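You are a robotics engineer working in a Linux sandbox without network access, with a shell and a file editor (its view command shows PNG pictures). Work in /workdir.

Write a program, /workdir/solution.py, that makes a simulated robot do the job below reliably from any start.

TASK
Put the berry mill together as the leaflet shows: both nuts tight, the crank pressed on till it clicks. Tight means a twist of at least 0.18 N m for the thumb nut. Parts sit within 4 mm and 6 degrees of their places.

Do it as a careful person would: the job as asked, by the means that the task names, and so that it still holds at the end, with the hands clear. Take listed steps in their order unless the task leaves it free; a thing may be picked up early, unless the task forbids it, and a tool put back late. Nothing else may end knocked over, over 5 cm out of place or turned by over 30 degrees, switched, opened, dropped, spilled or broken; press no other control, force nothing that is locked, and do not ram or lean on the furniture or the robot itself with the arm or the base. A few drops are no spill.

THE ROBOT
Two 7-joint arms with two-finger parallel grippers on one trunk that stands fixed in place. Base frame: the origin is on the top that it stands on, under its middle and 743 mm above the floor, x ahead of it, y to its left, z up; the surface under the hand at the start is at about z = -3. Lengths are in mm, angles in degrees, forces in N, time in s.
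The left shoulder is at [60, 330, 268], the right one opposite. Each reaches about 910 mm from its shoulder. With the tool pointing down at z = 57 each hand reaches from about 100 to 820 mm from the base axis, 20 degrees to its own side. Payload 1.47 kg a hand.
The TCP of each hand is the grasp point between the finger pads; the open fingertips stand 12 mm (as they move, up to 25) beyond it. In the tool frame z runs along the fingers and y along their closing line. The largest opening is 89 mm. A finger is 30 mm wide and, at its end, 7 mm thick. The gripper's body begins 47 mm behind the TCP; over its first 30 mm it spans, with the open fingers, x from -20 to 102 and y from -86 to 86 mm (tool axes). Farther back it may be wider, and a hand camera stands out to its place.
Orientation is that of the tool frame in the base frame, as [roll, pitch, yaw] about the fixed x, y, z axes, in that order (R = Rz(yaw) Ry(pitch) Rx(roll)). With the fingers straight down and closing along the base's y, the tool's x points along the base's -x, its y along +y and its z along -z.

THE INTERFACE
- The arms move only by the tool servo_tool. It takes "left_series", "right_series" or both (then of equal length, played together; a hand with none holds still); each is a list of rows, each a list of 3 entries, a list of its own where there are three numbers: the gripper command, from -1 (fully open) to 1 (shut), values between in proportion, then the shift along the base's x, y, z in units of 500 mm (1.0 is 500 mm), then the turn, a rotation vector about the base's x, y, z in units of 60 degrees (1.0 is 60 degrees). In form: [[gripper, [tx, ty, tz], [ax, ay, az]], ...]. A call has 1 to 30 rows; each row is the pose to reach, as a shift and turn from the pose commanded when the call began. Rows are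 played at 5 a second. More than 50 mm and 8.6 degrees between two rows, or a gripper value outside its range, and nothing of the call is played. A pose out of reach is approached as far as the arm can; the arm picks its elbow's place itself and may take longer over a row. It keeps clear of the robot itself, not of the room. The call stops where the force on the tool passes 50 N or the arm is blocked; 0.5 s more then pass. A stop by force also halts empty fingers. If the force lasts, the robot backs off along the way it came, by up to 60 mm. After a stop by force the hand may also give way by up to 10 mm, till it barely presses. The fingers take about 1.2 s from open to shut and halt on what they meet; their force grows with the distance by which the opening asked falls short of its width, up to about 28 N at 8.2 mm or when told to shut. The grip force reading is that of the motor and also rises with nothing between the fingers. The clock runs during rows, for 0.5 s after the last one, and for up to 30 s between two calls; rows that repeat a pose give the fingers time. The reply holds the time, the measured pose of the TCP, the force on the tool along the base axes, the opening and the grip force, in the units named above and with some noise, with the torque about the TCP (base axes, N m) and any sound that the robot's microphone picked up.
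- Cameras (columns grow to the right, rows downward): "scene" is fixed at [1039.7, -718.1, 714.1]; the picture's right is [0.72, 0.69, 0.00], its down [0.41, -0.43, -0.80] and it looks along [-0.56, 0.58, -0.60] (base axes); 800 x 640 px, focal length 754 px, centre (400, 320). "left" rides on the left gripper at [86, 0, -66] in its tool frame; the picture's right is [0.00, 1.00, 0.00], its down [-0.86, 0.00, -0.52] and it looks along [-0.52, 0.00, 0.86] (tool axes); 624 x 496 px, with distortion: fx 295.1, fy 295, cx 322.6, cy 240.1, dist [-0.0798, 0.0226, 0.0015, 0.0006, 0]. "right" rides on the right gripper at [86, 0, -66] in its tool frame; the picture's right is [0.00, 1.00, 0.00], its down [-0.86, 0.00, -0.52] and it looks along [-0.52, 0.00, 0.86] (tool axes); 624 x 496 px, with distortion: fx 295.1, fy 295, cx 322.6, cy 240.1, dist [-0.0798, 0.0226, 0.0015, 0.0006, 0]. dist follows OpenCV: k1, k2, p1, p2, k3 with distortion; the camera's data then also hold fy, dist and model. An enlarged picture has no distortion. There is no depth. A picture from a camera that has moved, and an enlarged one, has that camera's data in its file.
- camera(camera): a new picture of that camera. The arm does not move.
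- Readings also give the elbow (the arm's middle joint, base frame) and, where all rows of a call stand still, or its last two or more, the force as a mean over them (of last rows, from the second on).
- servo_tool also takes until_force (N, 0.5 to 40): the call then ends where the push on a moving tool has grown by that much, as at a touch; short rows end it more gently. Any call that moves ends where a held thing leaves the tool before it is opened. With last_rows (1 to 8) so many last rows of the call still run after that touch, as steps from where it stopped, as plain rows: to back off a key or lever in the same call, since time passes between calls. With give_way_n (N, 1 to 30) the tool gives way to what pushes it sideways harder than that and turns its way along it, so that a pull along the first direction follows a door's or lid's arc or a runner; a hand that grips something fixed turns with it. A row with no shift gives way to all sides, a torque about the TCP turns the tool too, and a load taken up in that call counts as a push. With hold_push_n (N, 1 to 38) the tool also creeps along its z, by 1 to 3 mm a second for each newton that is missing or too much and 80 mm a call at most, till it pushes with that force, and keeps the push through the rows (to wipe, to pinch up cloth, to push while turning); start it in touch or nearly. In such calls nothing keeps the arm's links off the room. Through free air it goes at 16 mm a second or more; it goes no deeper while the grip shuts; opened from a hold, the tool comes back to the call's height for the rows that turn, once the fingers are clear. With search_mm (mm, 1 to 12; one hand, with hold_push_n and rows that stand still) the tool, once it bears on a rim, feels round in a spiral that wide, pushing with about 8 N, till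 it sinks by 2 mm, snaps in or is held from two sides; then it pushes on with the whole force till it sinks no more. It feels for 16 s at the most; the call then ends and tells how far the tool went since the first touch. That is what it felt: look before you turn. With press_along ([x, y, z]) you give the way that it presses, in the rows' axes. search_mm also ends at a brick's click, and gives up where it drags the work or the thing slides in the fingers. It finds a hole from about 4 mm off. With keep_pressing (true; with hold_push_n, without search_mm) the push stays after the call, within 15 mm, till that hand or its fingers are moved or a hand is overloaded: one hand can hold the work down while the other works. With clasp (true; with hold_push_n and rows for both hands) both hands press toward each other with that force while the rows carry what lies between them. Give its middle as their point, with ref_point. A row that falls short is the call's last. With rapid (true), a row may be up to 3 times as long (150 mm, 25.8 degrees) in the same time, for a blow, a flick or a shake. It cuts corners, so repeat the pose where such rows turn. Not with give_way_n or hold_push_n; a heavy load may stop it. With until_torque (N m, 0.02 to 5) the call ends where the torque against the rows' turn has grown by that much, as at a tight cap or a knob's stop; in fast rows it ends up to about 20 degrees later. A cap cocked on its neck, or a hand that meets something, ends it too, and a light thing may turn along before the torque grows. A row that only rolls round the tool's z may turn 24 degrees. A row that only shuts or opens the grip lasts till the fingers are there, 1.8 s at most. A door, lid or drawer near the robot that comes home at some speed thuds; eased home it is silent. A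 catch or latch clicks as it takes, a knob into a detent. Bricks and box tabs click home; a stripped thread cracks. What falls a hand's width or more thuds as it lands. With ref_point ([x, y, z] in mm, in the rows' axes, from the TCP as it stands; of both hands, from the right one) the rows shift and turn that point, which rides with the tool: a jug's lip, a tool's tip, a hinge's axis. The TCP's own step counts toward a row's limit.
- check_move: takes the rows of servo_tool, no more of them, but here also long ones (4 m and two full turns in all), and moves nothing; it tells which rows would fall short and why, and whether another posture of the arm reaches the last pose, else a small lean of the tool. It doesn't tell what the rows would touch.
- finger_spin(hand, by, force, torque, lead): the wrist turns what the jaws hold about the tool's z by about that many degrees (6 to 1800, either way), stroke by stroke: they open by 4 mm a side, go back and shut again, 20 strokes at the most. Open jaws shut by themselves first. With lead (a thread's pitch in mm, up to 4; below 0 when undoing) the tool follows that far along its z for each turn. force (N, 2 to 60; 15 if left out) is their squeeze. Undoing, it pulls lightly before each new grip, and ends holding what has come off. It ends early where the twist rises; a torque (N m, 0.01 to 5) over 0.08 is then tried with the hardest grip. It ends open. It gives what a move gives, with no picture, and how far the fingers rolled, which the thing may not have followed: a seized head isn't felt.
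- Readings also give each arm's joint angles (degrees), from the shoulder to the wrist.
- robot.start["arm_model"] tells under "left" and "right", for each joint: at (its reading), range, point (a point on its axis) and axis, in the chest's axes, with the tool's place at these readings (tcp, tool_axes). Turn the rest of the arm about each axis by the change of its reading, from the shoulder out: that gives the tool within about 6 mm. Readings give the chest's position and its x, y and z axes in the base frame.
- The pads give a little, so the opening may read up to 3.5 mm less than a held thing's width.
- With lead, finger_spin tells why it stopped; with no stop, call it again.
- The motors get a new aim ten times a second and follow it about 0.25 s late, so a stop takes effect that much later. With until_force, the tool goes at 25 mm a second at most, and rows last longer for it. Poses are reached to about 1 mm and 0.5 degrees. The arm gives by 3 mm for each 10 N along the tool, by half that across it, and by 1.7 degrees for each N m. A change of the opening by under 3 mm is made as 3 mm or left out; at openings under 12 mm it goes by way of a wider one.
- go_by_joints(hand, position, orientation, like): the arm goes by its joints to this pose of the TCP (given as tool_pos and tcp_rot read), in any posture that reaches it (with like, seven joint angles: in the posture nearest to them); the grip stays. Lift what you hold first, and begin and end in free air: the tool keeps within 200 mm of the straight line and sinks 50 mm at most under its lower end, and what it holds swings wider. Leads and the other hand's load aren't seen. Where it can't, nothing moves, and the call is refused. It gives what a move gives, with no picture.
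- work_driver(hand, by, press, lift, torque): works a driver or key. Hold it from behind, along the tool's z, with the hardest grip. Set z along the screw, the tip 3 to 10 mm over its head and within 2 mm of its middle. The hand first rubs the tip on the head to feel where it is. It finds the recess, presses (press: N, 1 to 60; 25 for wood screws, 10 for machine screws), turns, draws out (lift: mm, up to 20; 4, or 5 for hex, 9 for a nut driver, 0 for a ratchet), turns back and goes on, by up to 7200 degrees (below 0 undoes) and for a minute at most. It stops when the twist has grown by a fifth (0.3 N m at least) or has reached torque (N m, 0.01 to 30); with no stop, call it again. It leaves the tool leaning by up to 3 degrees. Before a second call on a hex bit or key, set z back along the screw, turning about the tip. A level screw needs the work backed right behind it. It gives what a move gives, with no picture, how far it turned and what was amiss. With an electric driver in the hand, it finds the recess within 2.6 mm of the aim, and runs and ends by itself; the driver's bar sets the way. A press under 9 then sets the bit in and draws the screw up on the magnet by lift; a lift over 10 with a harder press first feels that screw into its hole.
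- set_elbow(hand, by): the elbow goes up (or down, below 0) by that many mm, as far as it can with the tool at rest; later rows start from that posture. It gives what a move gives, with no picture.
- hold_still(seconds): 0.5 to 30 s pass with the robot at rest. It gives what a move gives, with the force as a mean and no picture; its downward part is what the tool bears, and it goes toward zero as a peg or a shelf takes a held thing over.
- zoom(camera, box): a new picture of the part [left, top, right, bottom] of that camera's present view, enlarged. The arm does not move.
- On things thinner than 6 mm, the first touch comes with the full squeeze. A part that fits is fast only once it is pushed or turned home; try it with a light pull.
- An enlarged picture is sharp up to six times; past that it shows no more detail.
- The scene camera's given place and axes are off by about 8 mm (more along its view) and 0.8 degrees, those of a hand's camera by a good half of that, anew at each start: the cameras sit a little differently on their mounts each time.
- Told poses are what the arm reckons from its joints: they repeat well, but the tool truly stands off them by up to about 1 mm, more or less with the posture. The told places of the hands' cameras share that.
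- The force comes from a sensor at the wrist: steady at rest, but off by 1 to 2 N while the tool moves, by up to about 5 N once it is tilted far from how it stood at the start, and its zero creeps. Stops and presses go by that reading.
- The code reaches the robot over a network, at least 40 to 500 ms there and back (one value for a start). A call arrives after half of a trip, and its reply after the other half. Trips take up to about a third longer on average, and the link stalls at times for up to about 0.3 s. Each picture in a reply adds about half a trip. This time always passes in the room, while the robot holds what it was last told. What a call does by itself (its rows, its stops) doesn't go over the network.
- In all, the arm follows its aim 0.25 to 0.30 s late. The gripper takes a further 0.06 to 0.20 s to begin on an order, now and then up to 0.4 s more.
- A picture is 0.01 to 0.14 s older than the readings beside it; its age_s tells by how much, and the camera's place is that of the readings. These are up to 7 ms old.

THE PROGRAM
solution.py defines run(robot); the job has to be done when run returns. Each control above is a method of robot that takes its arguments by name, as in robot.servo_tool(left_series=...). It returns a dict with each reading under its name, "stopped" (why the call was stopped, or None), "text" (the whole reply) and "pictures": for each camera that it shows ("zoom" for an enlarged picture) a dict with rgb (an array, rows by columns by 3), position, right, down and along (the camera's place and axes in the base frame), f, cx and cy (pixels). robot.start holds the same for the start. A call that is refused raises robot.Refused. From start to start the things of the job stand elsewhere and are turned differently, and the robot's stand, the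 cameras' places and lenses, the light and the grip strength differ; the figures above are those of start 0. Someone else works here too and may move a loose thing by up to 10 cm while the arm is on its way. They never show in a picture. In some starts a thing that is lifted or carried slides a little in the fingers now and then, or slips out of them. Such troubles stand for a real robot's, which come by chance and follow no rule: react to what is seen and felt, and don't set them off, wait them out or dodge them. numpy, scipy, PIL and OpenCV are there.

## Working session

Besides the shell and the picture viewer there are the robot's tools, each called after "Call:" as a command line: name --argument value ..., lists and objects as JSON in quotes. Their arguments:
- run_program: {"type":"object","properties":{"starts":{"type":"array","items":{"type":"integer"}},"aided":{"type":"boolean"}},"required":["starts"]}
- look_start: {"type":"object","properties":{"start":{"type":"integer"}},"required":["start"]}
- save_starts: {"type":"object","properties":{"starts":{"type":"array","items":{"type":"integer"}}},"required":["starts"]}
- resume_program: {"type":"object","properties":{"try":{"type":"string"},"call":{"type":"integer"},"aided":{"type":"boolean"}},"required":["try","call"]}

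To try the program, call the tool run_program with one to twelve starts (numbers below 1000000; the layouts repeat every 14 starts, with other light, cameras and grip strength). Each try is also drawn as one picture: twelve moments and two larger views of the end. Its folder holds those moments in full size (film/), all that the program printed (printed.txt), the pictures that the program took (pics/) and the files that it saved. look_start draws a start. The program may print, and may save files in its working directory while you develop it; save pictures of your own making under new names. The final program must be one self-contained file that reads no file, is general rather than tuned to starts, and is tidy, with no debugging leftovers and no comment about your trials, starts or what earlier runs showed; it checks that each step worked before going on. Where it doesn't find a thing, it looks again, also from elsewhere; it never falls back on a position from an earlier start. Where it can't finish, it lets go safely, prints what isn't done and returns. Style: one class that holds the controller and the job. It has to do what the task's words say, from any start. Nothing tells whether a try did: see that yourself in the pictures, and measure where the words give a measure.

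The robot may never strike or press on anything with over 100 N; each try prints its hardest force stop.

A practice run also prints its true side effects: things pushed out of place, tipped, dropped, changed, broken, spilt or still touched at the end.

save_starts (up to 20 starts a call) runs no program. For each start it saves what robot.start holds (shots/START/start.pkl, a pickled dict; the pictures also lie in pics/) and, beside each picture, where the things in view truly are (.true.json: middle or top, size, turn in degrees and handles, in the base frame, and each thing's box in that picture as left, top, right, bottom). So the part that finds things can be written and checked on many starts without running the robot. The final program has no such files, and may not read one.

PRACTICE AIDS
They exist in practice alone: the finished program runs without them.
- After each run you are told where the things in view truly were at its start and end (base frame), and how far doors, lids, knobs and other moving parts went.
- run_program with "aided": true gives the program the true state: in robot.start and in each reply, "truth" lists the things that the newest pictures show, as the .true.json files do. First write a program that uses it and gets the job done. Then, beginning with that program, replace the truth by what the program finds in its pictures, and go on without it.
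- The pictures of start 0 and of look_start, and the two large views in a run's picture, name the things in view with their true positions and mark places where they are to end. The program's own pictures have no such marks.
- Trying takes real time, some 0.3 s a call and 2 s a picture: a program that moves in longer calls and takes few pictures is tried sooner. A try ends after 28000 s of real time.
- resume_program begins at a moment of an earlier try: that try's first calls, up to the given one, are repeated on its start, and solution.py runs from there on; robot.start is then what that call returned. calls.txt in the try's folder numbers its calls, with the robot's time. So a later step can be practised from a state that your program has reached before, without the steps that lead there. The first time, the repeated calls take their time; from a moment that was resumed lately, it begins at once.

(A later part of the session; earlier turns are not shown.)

```bash
cd /workdir; cat src/c_parts.py src/d_arm.py
```

```text
# ------------------------------------------------------------------ parts
# Sizes are those of a mill with a 200 mm base; the common scale is measured at run time.
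# The frame's x runs along the shafts toward the crank, and the pan enters from its -y.

def frame_solids():
    solids = [box((-100, 100), (-75, 75), (0, 12.5), BROWN), box((-40, 40), (63, 67.5), (12.5, 21), BROWN)]
    for side in (-1, 1):
        wall = (48 * side, 76 * side)
        solids += [box(wall, (-58, 58), (12.5, 93.6), RED), rod(2, (62 * side, 0), 3, 121.4, 141.5, STEEL, 12)]
        solids += [box(wall, span, (93.6, 121.4), RED) for span in ((-58, -27.5), (-13.9, 13.9), (27.5, 58))]
        solids += [box((76 * side, 80 * side), (-33.8 if side < 0 else -13.7, 33.8), (85.5, 121), RED),
                   box((-48, 48), (43 * side, 58 * side), (82.4, 99), RED),
                   box((-48, 48), (55 * side, 58 * side), (99, 109.2), RED)]
    return solids


def rounded(half_x, half_y, radius):
    angle = np.radians([90 * quarter + step for quarter in range(4) for step in (0, 45, 90)])
    signs = np.repeat([(1, 1), (-1, 1), (-1, -1), (1, -1)], 3, axis=0)
    return signs * (half_x - radius, half_y - radius) + radius * np.c_[np.cos(angle), np.sin(angle)]


def pan_solids():
    outer, inner = rounded(45, 65, 7), rounded(42.5, 62.5, 4.5)
    walls = [prism([outer[i], outer[i - 1], inner[i - 1], inner[i]], 2, 0, 35, WHITE, True)
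             for i in range(len(outer))]
    return walls + [prism(inner, 2, 0, 2.5, WHITE, True), box((-6.5, 6.5), (-91, -65), (16, 33), BLUE)]


def roller_solids(shaft_end):
    return [rod(0, (0, 0), 19, -46, 46, WOOD), rod(0, (0, 0), 6, -74, shaft_end, STEEL, 12)]


def cap_solids():
    legs = [box((-12.4, 12.4), (16.1 * side, 25.9 * side), (0, 14.8), BRASS) for side in (-1, 1)]
    return legs + [box((-14, 14), (-36, 36), (14.8, 26.5), BRASS), rod(2, (0, 0), 3.6, 14.78, 26.52, BLACK, 12)]


def nut_solids():
    return [rod(2, (0, 0), 12.7, 3, 15.5, BLACK), rod(2, (0, 0), 9, 0, 3, BLACK),
            rod(2, (0, 0), 4.1, -0.02, 15.52, HOLE, 12)]


def hopper_solids():
    solids = []
    for s in (-1, 1):
        solids += [prism([(-51.3, 24.9), (51.3, 24.9), (86, 89.5), (-86, 89.5)], 0, 38 * s, 46 * s, WOOD),
                   prism([(44.4 * s, 24.9), (51.3 * s, 24.9), (86 * s, 89.5), (77.6 * s, 89.5)], 0, -38, 38, WOOD),
                   box((-46, 46), (44.4 * s, 52.8 * s), (0, 24.9), WOOD)]
    return solids


def crank_solids():
    return [rod(0, (0, 0), 11, 0, 27, RED), box((17.3, 27), (-5.5, 5.5), (-71, -9), RED),
            rod(0, (0, -64), 11, 27.3, 86, WOOD)]


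def cradle_solids():
    return [box((-50, 50), (-65, 65), (0, 6), BROWN)]


def leaflet_solids():
    return [prism([(-96, 0), (96, 0), (45, 265)], 0, -210, 210, WHITE)]


def grips(centres, closing, approach, width, depths, tilts, cost=0.0):
    """Ways to hold a part: the fingertips pass each centre by a depth, tilted about the closing line."""
    closing, approach = unit(np.array(closing, float)), unit(np.array(approach, float))
    found = []
    for centre, depth, tilt, side in itertools.product(centres, depths, tilts, (1, -1)):
        along = turn(closing, tilt)[:3, :3] @ approach
        found.append(Record(rotation=np.c_[np.cross(side * closing, along), side * closing, along], width=width,
                            tips=np.array(centre) + depth * along,
                            cost=cost + (tilt / 40) ** 2 + (depths[0] - depth) / 8))
    return found


FAN = (0, 15, -15, 30, -30, 45, -45)
LEAN = np.array([0, -34.7, -64.6])


def kind(name, solids, grips=(), seats=(), way=(), twins=(0,)):
    """`seats`: its places in the frame; `way`: offsets by which it comes there; `twins`: turns about z that
    leave it the same."""
    return Record(name=name, solids=solids, grips=list(grips), seats=list(seats), way=list(way), twins=twins)


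def roller(name, shaft_end, slot, drop, twins):
    return kind(name, roller_solids(shaft_end), grips([(0, 0, 0)], Y, -Z, 38, (5,), (0, 15, -15, 30, -30)),
                [shift(0, slot, 99.6)], [(0, 0, 85), (0, 0, 45), (0, 0, drop)], twins)


FRAME = kind("frame", frame_solids())
PAN = kind("pan", pan_solids(),
           grips([(0, -83, 24)], X, -Z, 13, (8, 4), (0, 10, 20, 30, 40, -15, -30))
           + grips([(x, y, 27) for x in (-43.7, 43.7) for y in (0, -35, 35)], X, -Z, 2.5, (10,), FAN, 2)
           + grips([(0, 63.7, 27)], Y, -Z, 2.5, (10,), FAN, 2),
           [shift(0, -2.5, 12.5)], [(0, -130, 80), (0, -130, 22), (0, -65, 22), (0, 0, 5)])
SHORT_ROLLER = roller("short roller", 74, 21, 8, (0, 180))
LONG_ROLLER = roller("long roller", 104, -21, 19, (0,))
CAP = kind("cap", cap_solids(),
           grips([(0, 0, 21)], X, -Z, 28, (4, 0), (0, 15, -15, 30, -30, 45, -45))
           + grips([(0, 0, 21)], Y, -Z, 72, (4, 0), (0, 15, -15, 30, -30), 1),
           [shift(x, 0, 106.6) for x in (-62, 62)], [(0, 0, 85), (0, 0, 40), (0, 0, 0)], (0, 180))
NUT = kind("nut", nut_solids(), grips([(0, 0, 9)], X, -Z, 25.4, (5.5, 0), FAN),
           [shift(x, 0, 133.1) for x in (-62, 62)], [(0, 0, 70), (0, 0, 30), (0, 0, 0)], range(0, 360, 30))
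HOPPER = kind("hopper", hopper_solids(),
              grips([(42, 0, 78)], X, -Z, 8, (14,), FAN)
              + grips([(42, y, 78) for y in (-40, 40)], X, -Z, 8, (14,), FAN, 1.5)
              + grips([(0, 76, 78.5)], np.cross(X, LEAN), LEAN, 7, (14,), FAN, 1.5),
              [shift(0, 0, 99)], [(0, 0, 90), (0, 0, 50), (0, 0, 0)], (0, 180))
CRANK = kind("crank", crank_solids(),
             grips([(22.2, 0, -28)], X, Y, 9.7, (8, 3), FAN) + grips([(22.2, 0, -28)], X, -Y, 9.7, (8, 3), FAN),
             [shift(82, -21, 99.6) @ turn(X, angle) for angle in range(-90, 91, 15)],
             [(60, 0, 60), (45, 0, 0), (25, 0, 0), (0, 0, 0)])
CRADLE = kind("cradle", cradle_solids(), twins=(0, 180))
LEAFLET = kind("leaflet", leaflet_solids())


# -------------------------------------------------------------------- arms

SIDE = {"left": -1.0, "right": 1.0}
LINKS = np.array([(0, 0, 0), (0, 0, 0), (0, 0, 293), (52.5, 0, 0), (-77.5, 0, 342.5), (0, 0, 0), (-76, 0, 97)])
TOOL_LENGTH = 149.8
LOWEST = np.array([-167.0, -108, -167, 30, -167, -86, -167])
HIGHEST = np.array([167.0, 110, 167, 174, 167, 168, 167])
WIDEST = 89.0
CAMERA_MOUNT = pose((86, 0, -66), np.array([[0, -0.8552, -0.5183], [1, 0, 0], [0, -0.5183, 0.8552]]))
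# The right arm's links as capsules (link, one end, other end, radius); the left is its mirror image.
CAPSULES = [
    (0, (0, -15, 0), (0, 80, 0), 53), (1, (0, 85, 0), (0, 75, 125), 49), (1, (0, 60, 130), (0, 0, 135), 51),
    (1, (0, 0, 170), (0, 0, 210), 48), (2, (15, 5, -50), (52, 15, 0), 49), (2, (52, -25, 0), (52, -62, 0), 47),
    (3, (-20, -65, 20), (-77, -65, 85), 44), (3, (-77, -30, 88), (-77, 0, 90), 45),
    (3, (-77, 0, 125), (-77, 0, 200), 44), (4, (0, -30, -110), (0, -60, -75), 36),
    (4, (0, -60, -40), (0, -58, 0), 39), (5, (0, -20, 0), (0, 15, 0), 45), (5, (-40, 0, 10), (-76, 0, 0), 45),
    (5, (-76, 0, 30), (-76, 0, 55), 43)]


def beads(a, b, radius, spacing=35):
    """Balls (x, y, z, radius) strung from a to b."""
    count = int(np.ceil(np.linalg.norm(np.subtract(a, b)) / spacing)) + 1
    return np.c_[np.linspace(a, b, count), np.full(count, radius)]


ARM_BALLS = np.vstack([beads(a, b, radius) for _, a, b, radius in CAPSULES])
ARM_LINKS = np.concatenate([[link] * len(beads(a, b, radius)) for link, a, b, radius in CAPSULES])


def other(hand):
    return HANDS[1 - HANDS.index(hand)]


def shoulder(hand):
    return np.array([60.0, -330.0 * SIDE[hand], 268.0])


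def column(hand):
    return beads(shoulder(hand) * (1, 1, 0.15), shoulder(hand) * (1, 1, 0.85), 53)


def fingertip(width):
    """How far the fingertips stand beyond the TCP at an opening."""
    return np.sqrt(56.0 ** 2 - (width / 2 - 7.5) ** 2) - 30.0


def hand_balls(width):
    """The gripper at an opening, as balls in the tool frame."""
    tip, pad = fingertip(width), width / 2
    knuckle = [np.interp(width, (0, 44, WIDEST), values) for values in ((44, 64, 77), (-43, -51, -68))]
    half = [(x, pad + 3.5, tip - 3.5, 3.5) for x in (-12.5, -4, 4, 12.5)]
    half += [(x, pad + 7, tip - back, 7) for x in (-9, 9) for back in (15, 27, 39)]
    half += [(x, pad + 12, tip - 46, 9) for x in (-6, 6)]
    half += [(0, pad + 24, tip - 57, 9), (0, *knuckle, 9)]
    half += [(x, y, -60, 14) for x in (-12, 12) for y in (12, 38)]
    half += [(0, 23, -92, 31), (0, 16, -130, 38), (0, 44, -169, 13), (-44, 6, -94, 17), (-44, 6, -112, 17)]
    centre = [(0, 0, -166, 41), (94, 0, -84, 21), (72, 0, -100, 9), (55, 0, -112, 9)]
    return np.vstack([half, np.array(half) * (1, -1, 1, 1), centre])


def link_frames(hand, joints):
    """Rotations (n, 7, 3, 3) and origins (n, 7, 3) of the links for n postures."""
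    angles = np.radians(np.atleast_2d(joints))
    rotations, origins = np.empty((len(angles), 7, 3, 3)), np.empty((len(angles), 7, 3))
    rotation, origin = np.tile(np.eye(3), (len(angles), 1, 1)), shoulder(hand)
    for i in range(7):
        origin = origin + rotation @ LINKS[i]
        a, b, angle = (2, 0, angles[:, i]) if i % 2 else (0, 1, angles[:, i] * SIDE[hand])
        cos, sin = np.cos(angle)[:, None], np.sin(angle)[:, None]
        rotation[:, :, a], rotation[:, :, b] = (cos * rotation[:, :, a] + sin * rotation[:, :, b],
                                                cos * rotation[:, :, b] - sin * rotation[:, :, a])
        rotations[:, i], origins[:, i] = rotation, origin
    return rotations, origins


def tool_of(rotations, origins):
    tools = np.tile(np.eye(4), (len(origins), 1, 1))
    tools[:, :3, :3] = rotations[:, 6] * (-1, -1, 1)
    tools[:, :3, 3] = origins[:, 6] + TOOL_LENGTH * rotations[:, 6, :, 2]
    return tools


def forward(hand, joints):
    return tool_of(*link_frames(hand, joints))


def arm_centres(hand, rotations, origins):
    local = ARM_BALLS[:, :3] * (1, SIDE[hand], 1)
    return np.einsum("nbij,bj->nbi", rotations[:, ARM_LINKS], local) + origins[:, ARM_LINKS]


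def carried(tools, balls):
    """Centres (n, balls, 3) of tool-frame balls at n tool poses."""
    return balls[:, :3] @ tools[:, :3, :3].transpose(0, 2, 1) + tools[:, None, :3, 3]


def solve_joints(hand, tools, joints, rounds=25, wrap_wrist=False):
    """Damped least squares from the given postures to the tool poses; returns postures and success."""
    joints = np.array(joints, float)
    done, active = np.zeros(len(joints), bool), np.arange(len(joints))
    for _ in range(rounds):
        rotations, origins = link_frames(hand, joints[active])
        now, goal = tool_of(rotations, origins), tools[active]
        spin = Rotation.from_matrix(goal[:, :3, :3] @ now[:, :3, :3].transpose(0, 2, 1)).as_rotvec()
        error = np.c_[goal[:, :3, 3] - now[:, :3, 3], 250 * spin]
        there = np.linalg.norm(error, axis=1) < 0.3
        done[active[there]] = True
        if there.all():
            break
        axes = np.stack([rotations[:, i, :, 1] if i % 2 else rotations[:, i, :, 2] * SIDE[hand]
                         for i in range(7)], 1)
        rates = np.concatenate([np.cross(axes, now[:, None, :3, 3] - origins), 250 * axes], 2)[~there]
        active, error = active[~there], error[~there]
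        normal = rates.transpose(0, 2, 1) @ rates + 60 * np.eye(6)
        step = np.degrees(rates @ np.linalg.solve(normal, error[..., None]))[..., 0]
        ahead = joints[active] + step / np.maximum(1, np.abs(step).max(1, keepdims=True) / 25)
        if wrap_wrist:
            ahead[:, 6] = wrap(ahead[:, 6])
        joints[active] = np.clip(ahead, LOWEST, HIGHEST)
    return joints, done


def seed_postures(hand, tools, swivels):
    """Rough elbow-up postures (tools x swivels, 7) to start the solver from."""
    wrist = tools[:, :3, 3] - 247 * tools[:, :3, 2] - shoulder(hand)
    heading = np.degrees(np.arctan2(wrist[:, 1], wrist[:, 0])) * SIDE[hand]
    out = np.maximum(np.hypot(wrist[:, 0], wrist[:, 1]) - 70, 60)
    span = np.clip(np.hypot(out, wrist[:, 2]), 200, 640)
    elbow = np.degrees(np.arccos((span ** 2 - 297.7 ** 2 - 351.2 ** 2) / (2 * 297.7 * 351.2))) + 22.9
    lift = np.degrees(np.arctan2(out, wrist[:, 2])
                      - np.arccos((297.7 ** 2 + span ** 2 - 351.2 ** 2) / (2 * 297.7 * span))) - 10.2
    seeds = np.zeros((len(tools), len(swivels), 7))
    seeds[..., 0], seeds[..., 2] = heading[:, None] + swivels, -np.asarray(swivels)
    seeds[..., 1], seeds[..., 3] = lift[:, None], elbow[:, None]
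    seeds = seeds.reshape(-1, 7)
    rest = (link_frames(hand, seeds)[0][:, 3].transpose(0, 2, 1)
            @ (np.repeat(tools[:, :3, :3], len(swivels), 0) * (-1, -1, 1)))
    seeds[:, 4] = np.degrees(np.arctan2(rest[:, 1, 2], rest[:, 0, 2])) * SIDE[hand]
    seeds[:, 5] = np.degrees(np.arccos(np.clip(rest[:, 2, 2], -1, 1)))
    seeds[:, 6] = np.degrees(np.arctan2(rest[:, 2, 1], -rest[:, 2, 0])) * SIDE[hand]
    folded = np.abs(seeds[:, 4]) > 120
    seeds[folded, 4:] = wrap(seeds[folded, 4:] * (1, -1, 1) + (180, 0, 180))
    return np.clip(seeds, LOWEST, HIGHEST)


def legs(hand, start, goal):
    """Postures that cut a joint move into pieces in which the tool keeps near a straight line."""
    if np.abs(goal - start).max() < 0.5:
        return []
    places = forward(hand, np.linspace(start, goal, 9))[:, :3, 3]
    if (np.linalg.norm(places - np.linspace(places[0], places[-1], 9), axis=1).max() < 110
            and places[:, 2].min() > min(places[0, 2], places[-1, 2]) - 25):
        return [goal]
    return legs(hand, start, (start + goal) / 2) + legs(hand, (start + goal) / 2, goal)


def awkwardness(joints):
    """A cost that grows near joint ends and singular postures and with a swivelled elbow."""
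    to_end = np.minimum(joints - LOWEST, HIGHEST - joints)
    near_end = np.clip(1 - to_end / (15, 15, 15, 15, 15, 15, 25), 0, 1) ** 2
    straight_wrist = np.clip(1 - np.abs(joints[..., 5]) / 25, 0, 1)
    return (2 * near_end.sum(-1) + 2 * straight_wrist + (joints[..., 2] / 110) ** 2
            + (joints[..., 4] / 110) ** 2 + (joints[..., 5] < 0))


def fixtures(table):
    """The table top, the arms' foot plates and the pole between the arms, as bodies."""
    solids = [box((-3000, 3000), (-3000, 3000), (table - 200, table), TABLE)]
    feet = [solid for y in (-330, 330) for solid in (
        box((-7, 127), (y - 67, y + 67), (table, 4), ROBOT), rod(2, (60, y), 65, 0, 16, ROBOT, 12),
        box((-45, 60), (y - 32, y + 32), (15, 75), ROBOT))]
    stand = [rod(2, (0, 0), 50, table, 48, ROBOT, 12), rod(2, (0, 0), 36, 48, 75, ROBOT, 12),
             box((-112, 52), (-29, 29), (72, 92), ROBOT)]
    pole = build([rod(2, (0, 0), 28, -10, 620, ROBOT, 8), box((-70, 70), (-80, 80), (600, 760), ROBOT)])
    return [(build(group), np.eye(4)) for group in (solids, feet[:3], feet[3:], stand)] + [
        (pole, shift(z=90) @ turn(Y, -13.7))]


def facing_down(heading, tilt=0.0):
    """Tool rotation with the fingers down and the camera looking along the heading, tilted that way."""
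    return turn(Z, heading) @ turn(Y, 180 - tilt)


def looking_at(target, distance, heading, dip):
    """The tool pose whose camera sees the target in its middle, `dip` degrees below level."""
    tool = facing_down(heading, 58.8 - dip)
    camera = tool @ CAMERA_MOUNT
    return moved(tool, np.asarray(target, float) - distance * camera[:3, 2] - camera[:3, 3])
```

```bash
cd /workdir; cat src/g_motion.py src/h_handle.py
```

```text
# -------------------------------------------------------------------- job

SWIVELS = (0, 35, -35, 70, -70)
ARM_MARGIN = 12.0
JOINT_WEIGHTS = np.array([1.0, 1.0, 0.7, 0.7, 0.4, 0.4, 0.2])


class MillBuilder:
    """Controls the two arms and puts the mill together. A step that fails raises RuntimeError."""

    def __init__(self, robot):
        self.robot, self.now = robot, dict(robot.start)
        self.opening = {hand: self.width(hand) for hand in HANDS}
        self.aim = {hand: self.tool(hand) for hand in HANDS}
        self.load = {hand: None for hand in HANDS}
        self.rest = {}
        self.things, self.room = [], []
        self.table, self.scale = 0.0, 1.0
        self.random = np.random.default_rng(0)

    # ---------------------------------------------------------- readings

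    def call(self, control, **arguments):
        reply = getattr(self.robot, control)(**arguments)
        self.now.update(reply)
        return reply

    def tool(self, hand):
        rotation = Rotation.from_euler("xyz", self.now[hand + "_tcp_rot"], degrees=True)
        return pose(self.now[hand + "_tool_pos"], rotation.as_matrix())

    def joints(self, hand):
        return np.array(self.now[hand + "_joint angles"])

    def width(self, hand):
        return self.now[hand + "_grip_width"]

    def force(self, hand):
        return np.array(self.now[hand + "_force"])

    def unloaded(self, hand):
        """Where the tool would stand if nothing pushed it."""
        tool = self.tool(hand)
        return tool @ pose(-(self.force(hand) @ tool[:3, :3]) * (0.15, 0.15, 0.3))

    # -------------------------------------------------- what is in the way

    def bodies(self, *without):
        """The room and the things that stand in it."""
        left_out = [id(thing) for thing in (*without, *self.load.values())]
        return self.room + [(thing.shape, thing.place) for thing in self.things if id(thing) not in left_out]

    def gear(self, hand):
        """The gripper and what it holds, as balls in the tool frame."""
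        balls, load = hand_balls(self.width(hand)), self.load[hand]
        if load:
            points = apply(load.hold, skin(load.shape))
            balls = np.vstack([balls, np.c_[points, np.full(len(points), 2.0)]])
        return balls

    def figure(self, hand, joints=None):
        """An arm with its column and gripper, as balls in the base frame."""
        frames, gear = link_frames(hand, self.joints(hand) if joints is None else joints), self.gear(hand)
        return np.vstack([column(hand), np.c_[arm_centres(hand, *frames)[0], ARM_BALLS[:, 3]],
                          np.c_[carried(tool_of(*frames), gear)[0], gear[:, 3]]])

    def arm_gaps(self, hand, joints, bodies, partner, gear=None):
        """For each posture, how much room the arm has to spare; with `gear`, the gripper too."""
        frames = link_frames(hand, joints)
        arm, radii = arm_centres(hand, *frames), ARM_BALLS[:, 3]
        balls = hand_balls(WIDEST) if gear is None else gear
        ends, own, fore = carried(tool_of(*frames), balls), column(hand), ARM_LINKS >= 3
        gaps = [body_gaps(arm[:, ARM_LINKS > 0], radii[ARM_LINKS > 0], bodies) - ARM_MARGIN,
                ball_gaps(arm, radii, partner[:, :3], partner[:, 3]) - ARM_MARGIN,
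                ball_gaps(ends, balls[:, 3], partner[:, :3], partner[:, 3]) - ARM_MARGIN,
                ball_gaps(ends, balls[:, 3], own[:, :3], own[:, 3]),
                ball_gaps(arm[:, fore], radii[fore], own[:, :3], own[:, 3]) - ARM_MARGIN,
                ball_gaps(ends, balls[:, 3], arm[:, ARM_LINKS < 4], radii[ARM_LINKS < 4]) - ARM_MARGIN,
                ball_gaps(arm[:, ARM_LINKS > 3], radii[ARM_LINKS > 3],
                          arm[:, ARM_LINKS < 2], radii[ARM_LINKS < 2]) - ARM_MARGIN]
        if gear is not None:
            gaps.append(body_gaps(ends, balls[:, 3], bodies))
        return np.min(gaps, axis=0)

    def postures(self, hand, chains, bodies, partner=None):
        """For chains of tool poses (n, steps, 4, 4): costs (inf where none fits) and the postures along them."""
        partner = self.figure(other(hand), self.rest.get(other(hand))) if partner is None else partner
        tools = np.repeat(chains, len(SWIVELS), axis=0)
        found, costs = np.zeros((*tools.shape[:2], 7)), np.zeros(len(tools))
        alive = np.arange(len(tools))
        joints = seed_postures(hand, chains[:, 0], SWIVELS) if len(tools) else None
        for step in range(tools.shape[1]):
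            if len(alive):
                joints, solved = solve_joints(hand, tools[alive, step], joints, wrap_wrist=step == 0)
                alive, joints = alive[solved], joints[solved]
            if len(alive):
                gaps = self.arm_gaps(hand, joints, bodies, partner)
                costs[alive] = np.maximum(costs[alive], awkwardness(joints) + 2 * np.clip(1 - gaps / 28, 0, 1))
                found[alive, step] = joints
                alive, joints = alive[gaps > 0], joints[gaps > 0]
        costs = np.where(np.isin(np.arange(len(tools)), alive), costs, np.inf).reshape(-1, len(SWIVELS))
        best = np.arange(len(chains)) * len(SWIVELS) + costs.argmin(1)
        return costs.min(1), found[best]

    # ------------------------------------------------------------ moving

    def rows(self, hand, poses, speed):
        """Servo rows that lead the tool through the poses at about `speed` mm a second."""
        start = last = self.aim[hand]
        command, rows = float(np.clip(1 - 2 * self.opening[hand] / WIDEST, -1, 1)), []
        for goal in poses:
            distance, angle = apart(last, goal)
            count = int(max(distance, angle * 6) / (speed / 5)) + 1
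            for share in np.arange(1, count + 1) / count:
                step = gap(start, blend(last, goal, share))
                rows.append([command, (step[:3] / 500).tolist(), (step[3:] / 60).tolist()])
            last = goal
        return rows

    def glide(self, hand, *poses, speed=120.0, wait=1, **options):
        """Moves the tool along straight lines; returns why it was stopped, if it was."""
        rows = self.rows(hand, poses, speed)
        while len(rows) + wait > 30:
            speed *= 1.2
            rows = self.rows(hand, poses, speed)
        stopped = self.call("servo_tool", **{hand + "_series": rows + rows[-1:] * wait}, **options)["stopped"]
        self.aim[hand] = self.unloaded(hand) if stopped or "hold_push_n" in options else poses[-1]
        return stopped

    def set_grip(self, hand, opening):
        self.opening[hand] = float(np.clip(opening, 0, WIDEST))
        self.glide(hand, self.aim[hand], wait=3 + int(abs(self.width(hand) - opening) / 14))

    def route(self, hand, goal):
        """Postures by which the arm gets to the goal posture through free air, or None."""
        start, bodies, gear = self.joints(hand), self.bodies(), self.gear(hand)
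        partner = self.figure(other(hand))
        ends = np.array([start, goal])
        need = np.minimum(self.arm_gaps(hand, ends, bodies, partner, gear) - 2, 22)
        upright = forward(hand, ends)[:, 2, 2].max() + (0.2 if self.load[hand] else 1.0)

        def free(joints):
            aside = np.linalg.norm((joints[:, None] - ends) * JOINT_WEIGHTS, axis=2)
            wanted = np.minimum((need + 1.5 * aside).min(1), np.maximum(need.min(), 0) + 22).clip(None, 22)
            return ((self.arm_gaps(hand, joints, bodies, partner, gear) >= np.minimum(wanted, eager))
                    & (forward(hand, joints)[:, 2, 2] <= upright))

        def passable(a, b):
            return free(np.linspace(a, b, int(np.abs((a - b) * JOINT_WEIGHTS).sum() / 3) + 3)[1:-1]).all()

        for count, spread, eager in ((0, 0, 22), (120, 14, 22), (240, 30, 12), (400, 55, 4)):
            between = start + self.random.uniform(-0.1, 1.1, (count, 1)).clip(0, 1) * (goal - start)
            between += self.random.normal(0, spread, (count, 7)) * (1, 0.7, 0.7, 0.7, 0.4, 0.5, 1)
            between -= self.random.uniform(0, 30, (count, 1)) * (0, 1, 0, 0, 0, -1, 0)
            between = between.clip(LOWEST, HIGHEST)
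            nodes = np.vstack([ends, between[free(between)]]) if count else ends
            lengths = np.linalg.norm((nodes[:, None] - nodes) * JOINT_WEIGHTS, axis=2) + 6
            checked = set()
            for _ in range(70):
                before = csgraph.dijkstra(lengths, indices=0, return_predecessors=True)[1]
                path = [1]
                while path[-1] > 0:
                    path.append(before[path[-1]])
                if path[-1] < 0:
                    break
                for a, b in zip(path, path[1:]):
                    if (a, b) not in checked and not passable(nodes[a], nodes[b]):
                        lengths[a, b] = lengths[b, a] = np.inf
                        break
                    checked.add((a, b))
                else:
                    return nodes[path[::-1]]
        return None

    def swing(self, hand, goal):
        """One joint move. Where the robot will not make it, the tool is led along the same way."""
        tool = forward(hand, goal)[0]
        angles = Rotation.from_matrix(tool[:3, :3]).as_euler("xyz", degrees=True)
        try:
            stopped = self.call("go_by_joints", hand=hand, position=tool[:3, 3].tolist(),
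                                orientation=angles.tolist(), like=goal.tolist())["stopped"]
            self.aim[hand] = self.tool(hand)
        except self.robot.Refused:
            stopped = self.glide(hand, *forward(hand, np.linspace(self.joints(hand), goal, 7)[1:]), speed=180)
        if stopped:
            raise RuntimeError(f"the {hand} arm was stopped on its way")

    def travel(self, hand, goal):
        """Brings the arm to a posture through free air."""
        for _ in range(3):
            path = self.route(hand, goal)
            if path is None:
                raise RuntimeError(f"the {hand} arm finds no free way")
            for posture in (end for start, stop in zip(path, path[1:]) for end in legs(hand, start, stop)):
                self.swing(hand, posture)
                if np.abs(self.joints(hand) - posture).max() > 12:
                    break
            else:
                return
        if apart(self.tool(hand), forward(hand, goal)[0])[0] > 10:
            raise RuntimeError(f"the {hand} arm does not get there")

    def choose_rest(self, hand):
        """A folded posture in which the arm leaves the table to the other one."""
        folds = np.array([(heading, lift, 0, 150, 0, 30 - lift, 0)
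                          for heading in range(-100, 61, 10) for lift in (-50, -35)], float)
        gaps = self.arm_gaps(hand, folds, self.bodies(), column(other(hand)), hand_balls(WIDEST))
        self.rest[hand] = folds[np.argmax(np.minimum(gaps, 25) - np.abs(folds[:, 0] + 70) / 30)]

    def make_way_for(self, hand):
        """Parks the other arm."""
        idle = other(hand)
        if np.abs(self.joints(idle) - self.rest[idle]).max() > 8:
            self.travel(idle, self.rest[idle])

    # ----------------------------------------------- taking and putting

    def sized(self, p):
        """A pose given in the parts' nominal sizes, at this mill's scale."""
        return pose(p[:3, 3] * self.scale, p[:3, :3])

    def hold_of(self, grip):
        """The tool's pose in the part's frame for a grip."""
        back = fingertip(grip.width * self.scale) * grip.rotation[:, 2]
        return pose(grip.tips * self.scale - back, grip.rotation)

    def spread(self, grip, play):
        return min(grip.width * self.scale + play, WIDEST)

    def free_ways(self, hand, options, bodies):
        """Fills in cost and postures of options (each with chain, gear and cost); returns those that work."""
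        clear = []
        for option in options:
            balls = hand_balls(option.opening)
            gaps = body_gaps(carried(option.chain, balls), balls[:, 3] + 0.1 * (balls[:, 3] - 3.5), bodies, 8.0)
            if gaps.min() > 0.5:
                option.cost += (8 - gaps.min()) / 16
                clear.append(option)
        if not clear:
            return []
        costs, postures = self.postures(hand, np.array([option.chain for option in clear]), bodies)
        for option, cost, joints in zip(clear, costs, postures):
            option.cost, option.joints, option.hand = option.cost + cost, joints, hand
        return sorted((option for option in clear if np.isfinite(option.cost)), key=lambda option: option.cost)

    def ways_to_take(self, hand, thing, place, grips):
        options = []
        for grip, twin, play in itertools.product(grips, thing.kind.twins, (26,)):
            at = place @ turn(Z, twin) @ self.hold_of(grip)
            chain = np.array([at @ shift(z=-85), at @ shift(z=-40), at, moved(at, 70 * Z)])
            options.append(Record(grip=grip, twin=twin, opening=self.spread(grip, play), chain=chain, cost=grip.cost))
        return self.free_ways(hand, options, self.bodies(thing) + [(thing.shape, place)])

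    def ways_to_put(self, hand, thing, frame, seats, grips):
        options = []
        for grip, seat, twin in itertools.product(grips, seats, thing.kind.twins):
            held = turn(Z, twin) @ self.hold_of(grip)
            chain = [frame @ self.sized(shift(*offset) @ seat) @ held for offset in thing.kind.way]
            chain = np.array(chain + [chain[-1] @ shift(z=-60)])
            options.append(Record(grip=grip, seat=seat, twin=twin, opening=self.spread(grip, 4), chain=chain, cost=0))
        return self.free_ways(hand, options, self.bodies(thing))

    def plan(self, thing, seats):
        """The cheapest pair of a way to take the thing and a way to put it in a seat, or None."""
        pairs = []
        for hand in HANDS:
            takes = self.ways_to_take(hand, thing, thing.place, thing.kind.grips)
            grips = list({id(take.grip): take.grip for take in takes}.values())
            puts = self.ways_to_put(hand, thing, self.frame.place, seats, grips)
            pairs += [(take, put) for take in takes for put in puts if take.grip is put.grip]
        return min(pairs, key=lambda pair: pair[0].cost + pair[1].cost, default=None)
```

```bash
cd /workdir; cat src/x_dev.py src/x_exp.py src/x5.py; cat vl.py pr.py show.py t4.py; cat dev_fit.py
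```

```text
import pickle,time
NAMES={'mill frame':FRAME,'juice pan':PAN,'long-shafted roller':LONG_ROLLER,'short-shafted roller':SHORT_ROLLER,'bearing cap':CAP,'thumb nut':NUT,'wooden hopper':HOPPER,'crank':CRANK,'roller cradle':CRADLE,'leaflet':LEAFLET}
def true_place(t,s,z0):
    k=NAMES[t['name']];c=np.array(t['centre'],float)
    sh=build(k.solids,s if k is not LEAFLET else t['size'][0]/420)
    R=turn(Z,t['yaw'])
    if k in(LONG_ROLLER,SHORT_ROLLER): R=turn(Z,t['yaw']+90)
    if k is CRANK: R=turn(Z,t['yaw']-90)@turn(X,90)
    return sh,moved(R,c-R[:3,:3]@sh.middle)
class Dev(MillBuilder):
    quiet=False
    def __init__(s,robot):
        if 'left_tool_pos' not in robot.start: robot.start.update(robot.hold_still(seconds=.5))
        MillBuilder.__init__(s,robot)
    def call(s,control,**k):
        t=time.time()
        try: r=MillBuilder.call(s,control,**k)
        except s.robot.Refused as e: print('REFUSED',control,e,np.round(k.get('position',0)),np.round(k.get('like',0)));raise
        h=k.get('hand') or ('left' if 'left_series' in k else 'right' if 'right_series' in k else getattr(s,'lasth','right'));s.lasth=h
        if 'left_tool_pos' in r and not s.quiet:
            print(control[:5],{a:(np.round(b).astype(int).tolist() if isinstance(b,list) else b) for a,b in k.items() if 'series' not in a and a not in('position','orientation','like','hand')},'STOP' if r['stopped'] else '',h[0],r[h+'_tool_pos'],r[h+'_tcp_rot'],'F',r[h+'_force'],'M',r[h+'_moment'],'w',r[h+'_grip_width'],r[h+'_grasp_force'],'q',np.round(r[h+'_joint angles']).astype(int).tolist(),[l for l in r['text'].split('\n') if not l.startswith(('left','right','time','chest'))])
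        return r
    def truth(s,T):
        f=[t for t in T if t['name']=='mill frame'][0];s.scale=f['size'][0]/200;s.table=f['foot_top_z'][0]
        s.things=[]
        for t in T:
            sh,p=true_place(t,s.scale,s.table);s.things.append(Record(kind=NAMES[t['name']],shape=sh,place=p,seat=None,hold=None))
        s.frame=s.of(FRAME)[0];s.room=fixtures(s.table)
        for l in s.of(LEAFLET): s.room.append((build([box((-3000,3000),(100,400),(-800,2000),WHITE)]),l.place))
        for h in HANDS: s.choose_rest(h)
    def of(s,k): return [t for t in s.things if t.kind is k]
    def shot(s,h,tag,box=None):
        r=s.robot.zoom(camera=h,box=box) if box else s.robot.camera(camera=h)
        c=dict(list(r['pictures'].values())[0]);c['tag']=tag;c['hand']=h;c['tool']=s.tool(h) if h in HANDS else None;c['truth']=r.get('truth');c['width']=s.width(h) if h in HANDS else 0
        s.log=getattr(s,'log',[])+[c];pickle.dump(s.log,open('log.pkl','wb'));return c
    def zoomat(s,h,tag,P,rad):
        c=s.tool(h)@CAMERA_MOUNT if h in HANDS else None
        if h in HANDS: d=apply(inverse(c),P);f,cx,cy,W,H=285,322.6,240.1,624,496
        else:
            c=s.robot.start['pictures']['scene'];d=np.array([c['right'],c['down'],c['along']])@(P-np.array(c['position']));f,cx,cy,W,H=c['f'],400,320,800,640
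        u,v=d[:2]/d[2]*f+[cx,cy];r=f*rad/d[2]
        return s.shot(h,tag,[int(max(0,u-r*1.25)),int(max(0,v-r)),int(min(W,u+r*1.25)),int(min(H,v+r))])
    def tour(s,h,tag,P,rad,views):
        for az,el,d in views:
            T=looking_at(P,d,az,el);o=s.free_ways(h,[Record(chain=np.array([T]),opening=s.width(h),cost=0)],s.bodies())
            if not o: print('skip',tag,az,el);continue
            try: s.travel(h,o[0].joints[0])
            except RuntimeError as e: print(e);continue
            s.call('hold_still',seconds=.5);s.zoomat(h,tag,P,rad)
    def alltruth(s):
        T={}
        for c in('scene','left','right'):
            for t in s.robot.camera(camera=c)['truth']: T[t['name'],tuple(t['centre'])]=t
        return list(T.values())
def take(m,t,a):
    h=a.hand;m.make_way_for(h);m.set_grip(h,a.opening);m.travel(h,a.joints[0])
    m.shot(h,'pre '+t.kind.name)
    m.glide(h,a.chain[2]@shift(z=-20));m.glide(h,a.chain[2],until_force=8)
    m.set_grip(h,0)
    t.hold=inverse(a.chain[2])@t.place@turn(Z,a.twin);m.load[h]=t
    m.glide(h,moved(m.aim[h],[0,0,80]),speed=80)
    m.call('hold_still',seconds=1);c=m.shot(h,'held '+t.kind.name);print(m.now[h+'_mean force'],'exp',apply(m.tool(h)@t.hold,t.shape.middle).round(1),[x for x in c['truth'] if NAMES[x['name']] is t.kind])
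def release(m,h,t,w,place):
    m.set_grip(h,w);m.load[h]=None;t.place=place
    m.glide(h,m.aim[h]@shift(z=-70),speed=80)
    c=m.shot(h,'put '+t.kind.name);print('goal',apply(place,t.shape.middle).round(1),[x for x in c['truth'] if NAMES[x['name']] in (t.kind,FRAME)])
def reframe(m,h):
    f=[t for t in m.shot(h,'frame')['truth'] if t['name']=='mill frame'][0];print(f)
    m.frame.place=true_place(f,m.scale,m.table)[1]

def resume(robot):
    m=Dev(robot);m.quiet=True;m.call('hold_still',seconds=.5);m.quiet=False
    m.aim={h:m.tool(h) for h in HANDS};m.opening={h:m.width(h) for h in HANDS};m.truth(m.alltruth());return m
def run(robot):
    m=resume(robot)
    t=m.of(HOPPER)[0];a,b=m.plan(t,HOPPER.seats);h=a.hand
    take(m,t,a);m.travel(h,b.joints[0]);m.shot(h,'hover')
    m.glide(h,b.chain[1],speed=80);print('seat z',b.chain[2][:3,3]);m.glide(h,moved(b.chain[2],[0,0,-2]),until_force=3,speed=25)
    m.shot(h,'in');release(m,h,t,b.opening+6,m.frame.place@m.sized(b.seat))
    t=m.of(CRANK)[0];a,b=m.plan(t,CRANK.seats);h=a.hand;o=other(h);F=m.frame.place
    print(h,b.seat.round(2),b.cost)
    take(m,t,a);m.travel(h,b.joints[0]);m.shot(h,'hover')
    m.glide(h,b.chain[1],speed=60);m.shot(h,'hover')
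    opts=[]
    for tilt in(15,30,45):
        for sp in(0,180,90,-90):
            T=F@m.sized(shift(-80,-21,103))@facing_down(0,tilt)@turn(Z,sp)@shift(z=-25)
            T=moved(T,-F[:3,0]*20);opts.append(Record(chain=np.array([T@shift(z=-70),T]),opening=0,cost=0))
    m.rest[h]=m.joints(h);br=m.free_ways(o,opts,m.bodies())[0]
    m.set_grip(o,0);m.travel(o,br.joints[0]);m.glide(o,br.chain[1]);m.glide(o,moved(br.chain[1],F[:3,0]*25),until_force=2,speed=10);m.shot(o,'brace')
    print('seat',b.chain[3][:3,3]);m.glide(h,b.chain[2],speed=40);m.glide(h,moved(b.chain[3],-F[:3,0]*5),until_force=4,speed=15);m.shot(h,'in')
    for f in (6,12,20,28,36):
        m.glide(h,m.aim[h],wait=6,hold_push_n=f,press_along=(-F[:3,0]).tolist());print([(x['name'][:5],x['centre'],x['yaw']) for x in m.shot(h,'press')['truth'] if NAMES[x['name']] in(CRANK,FRAME,LONG_ROLLER)],m.now[o+'_force'])
        if 'click' in m.now['text']: print(m.now['text'][-300:],[k for k in m.now if not k.startswith(('left','right'))]);break
    m.glide(h,moved(m.tool(h),F[:3,0]*4),speed=10);m.glide(o,br.chain[1],br.chain[0])
    release(m,h,t,b.opening+6,m.frame.place@m.sized(b.seat));m.call('hold_still',seconds=3);m.zoomat('scene','end',F[:3,3]+[0,0,90],170);print([x for x in m.shot(h,'put')['truth'] if NAMES[x['name']] is CRANK])
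import pickle,sys,cv2,numpy as np
from mont import mont
L=pickle.load(open(sys.argv[1]+'/log.pkl','rb'));tags=sys.argv[4:]
ims=[]
for i,c in enumerate(L):
    if any(c['tag'].startswith(t) or t==str(i) for t in tags):
        im=np.sqrt(c['rgb'][...,::-1]*255.).astype(np.uint8) if 0 else c['rgb'][...,::-1].copy()
        cv2.putText(im,f"{i} {c['tag']}",(4,22),0,.8,(0,255,255),2);ims.append(im)
mont(ims,'v/a.png',int(sys.argv[2]),int(sys.argv[3]))
import re,sys
for l in open(sys.argv[1]+'/printed.txt').read().split('\n')[int(sys.argv[2]):]:
    if l.startswith('[{') or l.startswith('goal') or ' exp ' in l:
        print(l[:54] if l[1]!='{' else '',re.findall(r"'name': '(\w+)[^']*', 'centre': (\[[^]]*\]).*?'yaw': ([-\d.]+), 'tilt': (\d+)",l))
    elif len(sys.argv)>3 or not l.startswith(('go_by','servo {}  ','hold_')) or not l.endswith('[]'): print(re.sub(r"; the commanded pose[^']*","",l)[:400])
import json,sys,pickle
def things(s):
    d={}
    for c in ['scene','left','right']:
        for t in json.load(open(f'shots/{s}/pics/000_{c}.true.json'))['things']:
            d.setdefault((t['name'],tuple(t['centre'])),t)
    return list(d.values())
if __name__=='__main__':
  for s in sys.argv[1:]:
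    st=pickle.load(open(f'shots/{s}/start.pkl','rb'))
    print('---',s,st['left_tool_pos'],st['right_tool_pos'],st['pictures']['scene']['position'],st['pictures']['left']['f'],st['pictures']['scene']['f'])
    print('; '.join(f"{t['name'][:6]} {[int(x) for x in t['centre']]} {int(t['size'][0])} {int(t['yaw'])} {t['tilt']}" for t in things(s)))
exec(open('solution.py').read())
from show import things
import sys
for s in map(int,sys.argv[1:]):
    st=pickle.load(open(f'shots/{s}/start.pkl','rb'))
    m=Dev(Record(start=st));m.truth(things(s));print(s,m.rest)
    for k in(PAN,SHORT_ROLLER,LONG_ROLLER,CAP,NUT,HOPPER):
        for t in m.of(k):
            t0=time.time();p=m.plan(t,k.seats)
            if p:
                a,b=p;print(k.name,a.hand,'%.1f %.1f'%(a.cost,b.cost),a.grip.tips.round(),a.grip.rotation[:,2].round(2),a.joints[0].round(),b.joints[0].round(),'%.1fs'%(time.time()-t0))
            else: print(k.name,None,[len(m.ways_to_take(h,t,t.place,k.grips)) for h in HANDS],[len(m.ways_to_put(h,t,m.frame.place,k.seats,k.grips)) for h in HANDS])
exec(open('/workdir/src/a_head.py').read()+open('/workdir/src/b_solid.py').read())
import pickle
from scipy.optimize import least_squares
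from mont import mont
def campose(c): return pose(c['position'],np.array([c['right'],c['down'],c['along']]).T)
def project(c,P): return P[:,:2]/P[:,2:]*c['f']+[c['cx']-.5,c['cy']-.5]
def samples(c,cam,shape,place,others=(),step=7):
    rel=inverse(cam)@place;o=inverse(rel)[:3,3]
    fr=shape.normals@o>shape.levels;f1,f2=fr[shape.faces].T
    E=shape.edges[(f1!=f2)|(f1&~shape.smooth)]
    uv=project(c,apply(rel,shape.corners));L=np.linalg.norm(uv[E[:,1]]-uv[E[:,0]],axis=1)
    n=np.floor(L/step+0.6).astype(int);E=np.repeat(E,n,0);t=np.concatenate([(np.arange(k)+.5)/k for k in n])
    P=apply(rel,shape.corners[E[:,0]]*(1-t[:,None])+shape.corners[E[:,1]]*t[:,None])
    p=project(c,P);tg=unit(uv[E[:,1]]-uv[E[:,0]]);nr=tg[:,::-1]*[1,-1]
    B=[(shape,rel)]+[(s,inverse(cam)@q) for s,q in others]
    ray=lambda q:np.c_[(q-[c['cx']-.5,c['cy']-.5])/c['f'],np.ones(len(q))]
    d=cast(B,np.zeros(3),ray(p))[0];a=cast(B,np.zeros(3),ray(p+nr*1.5));b=cast(B,np.zeros(3),ray(p-nr*1.5))
    H,W=c['rgb'].shape[:2]
    ok=(d>P[:,2]-.7)&((a[2]!=b[2])|((a[1]*b[1]).sum(1)<.9)|(abs(a[0]-b[0])>6))&(p>8).all(1)&(p<[W-8,H-8]).all(1)
    return E[ok],t[ok],p[ok],nr[ok]
def measure(c,p,nr,R):
    if 'g' not in c: c['g']=cv2.GaussianBlur(np.sqrt(c['rgb'].astype(np.float32))*16,(0,0),.8)
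    k=np.arange(-R-1,R+1.01,.5);tg=nr[:,::-1]*[1,-1];pr=0
    for s in(-2,0,2):
        q=(p[:,None]+nr[:,None]*k[None,:,None]+tg[:,None]*s).astype(np.float32)
        pr=pr+cv2.remap(c['g'],q[...,0],q[...,1],cv2.INTER_LINEAR,borderMode=cv2.BORDER_REPLICATE)/3
    d=pr[:,2:]-pr[:,:-2];d=d-0.6*d.mean(2,keepdims=True);g=np.linalg.norm(d,axis=2);k=k[1:-1]
    pk=(g[:,1:-1]>=g[:,2:])&(g[:,1:-1]>g[:,:-2]);sc=np.where(pk,np.sqrt(g[:,1:-1])*np.exp(-(k[1:-1]/R)**2),0)
    i=sc.argmax(1)+1;r=np.arange(len(p));a,b,e=g[r,i-1],g[r,i],g[r,i+1]
    off=k[i]+.25*(a-e)/np.minimum(a-2*b+e,-1e-6)
    return p+nr*off[:,None],(sc.max(1)>1.1)&(abs(off)<R),b
def fit(views,make,D,free,place,corr,dof,camfree,scale=1,Rs=(12,8,6,4,3,2),others=()):
    D=dict(D)
    for R in Rs:
        sh=build(make(Record(**D)),scale);S=[]
        for c in views:
            E,t,p,nr=samples(c,campose(c)@nudge(corr[:6]),sh,place,others);m,ok,g=measure(c,p,nr,R);S.append((E[ok],t[ok,None],m[ok],nr[ok]))
        def un(x):
            d=dict(D);d.update({k:D[k]+x[i] for i,k in enumerate(free)});st=np.zeros(6);st[dof]=x[len(free):len(free)+len(dof)]
            cc=corr.copy();cc[:camfree]+=x[len(free)+len(dof):]
            return d,pose(place[:3,3]+st[:3],nudge(st)[:3,:3]@place[:3,:3]),cc
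        def res(x):
            d,pl,cc=un(x);V=np.vstack([s.corners for s in make(Record(**d))])*scale;o=[]
            for c,(E,t,m,nr) in zip(views,S):
                P=apply(inverse(campose(c)@nudge(cc[:6]))@pl,V[E[:,0]]*(1-t)+V[E[:,1]]*t);P[:,:2]*=1+cc[6]/100
                o.append(((project(c,P)-m)*nr).sum(1))
            return np.r_[np.concatenate(o),x*.3]
        r=least_squares(res,np.zeros(len(free)+len(dof)+camfree),loss='cauchy',f_scale=max(.5,R/5),max_nfev=12)
        D,place,corr=un(r.x)
    print('n',len(r.fun),'med',np.median(abs(r.fun)).round(2),'pos',place[:3,3].round(2),'rpy',Rotation.from_matrix(place[:3,:3]).as_euler('xyz',degrees=True).round(2),'corr',corr.round(2))
    print({k:round(float(v),2) for k,v in D.items()})
    return D,place,corr
def draw(views,make,D,place,corr,scale=1,k=1.0):
    sh=build(make(Record(**D)),scale);out=[]
    for c in views:
        im=cv2.resize(np.sqrt(c['rgb'][...,::-1]*255.).astype(np.uint8),None,fx=2,fy=2);E,t,p,nr=samples(c,campose(c)@nudge(corr[:6]),sh,place,step=4)
        p=(p-[c['cx'],c['cy']])*(1+corr[6]/100)+[c['cx'],c['cy']]
        for q in p: cv2.circle(im,(int(q[0]*2+1),int(q[1]*2+1)),1,(255,0,0),-1)
        out.append(im[::-1,::-1].copy())
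    return out
def mk_frame(d):
    S=[box((-d.bx,d.bx),(-d.by,d.by),(0,d.bz),BROWN),box((-d.sx,d.sx),(d.sy0,d.sy1),(d.bz,d.sz),BROWN)]
    for s in(-1,1):
        x=(s*d.wi,s*d.wo)
        S+=[box(x,(-d.wy,d.wy),(d.bz,d.slot),RED),box(x,(-d.s0,d.s0),(d.slot,d.mid),RED),rod(2,(s*d.stx,0),d.str,d.mid,d.stz,STEEL,12)]
        for t in(-1,1): S+=[box(x,(t*d.s1,t*d.wy),(d.slot,d.top),RED)]
        S+=[box((s*d.wo,s*d.po),(-d.py if s<0 else d.pyf,d.py),(d.pz0,d.pz1),RED)]
        S+=[box((-d.wi,d.wi),(s*d.ri,s*d.ro),(d.rz0,d.rz1),RED),box((-d.wi,d.wi),(s*d.li,s*d.ro),(d.rz1,d.lz),RED)]
    return S
FR=dict(bx=96,by=72,bz=12,sx=38,sy0=62,sy1=68,sz=22,wi=47,wo=75,wy=56,slot=94,s0=14.5,s1=27.5,mid=116,top=116,stx=61,str=3,stz=136,po=79,py=31,pyf=-11,pz0=86,pz1=115,ri=44,ro=56,rz0=80,rz1=96,li=53,lz=102)
def rr(hx,hy,r,n=3):
    a=np.radians(np.linspace(0,90,n+1));o=[]
    for k,(sx,sy) in enumerate([(1,1),(-1,1),(-1,-1),(1,-1)]):
        o+=[(sx*(hx-r)+r*np.cos(b+k*np.pi/2),sy*(hy-r)+r*np.sin(b+k*np.pi/2)) for b in a]
    return np.array(o)
def mk_pan(d):
    O=rr(d.hx,d.hy,d.r);I=rr(d.hx-d.t,d.hy-d.t,d.r-d.t);n=len(O)
    S=[prism(I,2,0,d.fl,WHITE,True)]+[prism([O[i],O[i-1],I[i-1],I[i]],2,0,d.h,WHITE,True) for i in range(n)]
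    return S+[box((-d.gx,d.gx),(-d.gy,-d.hy),(d.g0,d.g1),BLUE)]
PAN=dict(hx=43,hy=62,r=7,t=2.5,fl=2.5,h=33.5,gx=6,gy=88,g0=10,g1=30)
def mk_cap(d):
    return [box((-d.hx,d.hx),(-d.hy,d.hy),(d.z0,d.z1),BRASS),rod(2,(0,0),d.r,d.z1-1,d.z1+.02,BLACK,16)]+[box((-d.lx,d.lx),(s*d.l0,s*d.l1),(0,d.z0),BRASS) for s in(-1,1)]
CAP=dict(hx=13.5,hy=34.5,z0=15,z1=26.3,r=3.8,lx=12,l0=15.5,l1=25.5)
def mk_nut(d):
    return [rod(2,(0,0),d.r,d.z0,d.z1,BLACK,24),rod(2,(0,0),d.b,0,d.z0,BLACK),rod(2,(0,0),d.h,d.z1-1,d.z1+.02,BLUE,16)]
NUT=dict(r=12.3,z0=4,z1=15.3,b=8,h=3.9)
def mk_roll(d):
    return [rod(0,(0,d.cz),d.r,-d.h,d.h,WOOD),rod(0,(0,d.cz),d.sr,-d.s0,d.s1,STEEL,12)]
ROL=dict(r=17.7,h=43,sr=5,s0=71,s1=100,cz=0)
def mk_hop(d):
    S=[]
    for s in(-1,1):
        S+=[prism([(-d.b,d.z0),(d.b,d.z0),(d.t,d.z1),(-d.t,d.z1)],0,s*d.xi,s*d.xo,WOOD),
            prism([(s*d.bi,d.z0),(s*d.b,d.z0),(s*d.t,d.z1),(s*d.ti,d.z1)],0,-d.xi,d.xi,WOOD),
            box((-d.fx,d.fx),(s*d.f0,s*d.f1),(0,d.z0),WOOD)]
    return S
HOP=dict(b=52,t=82.5,z0=22,z1=86.5,xi=37,xo=44,bi=45,ti=75.5,fx=44,f0=45,f1=52)
```

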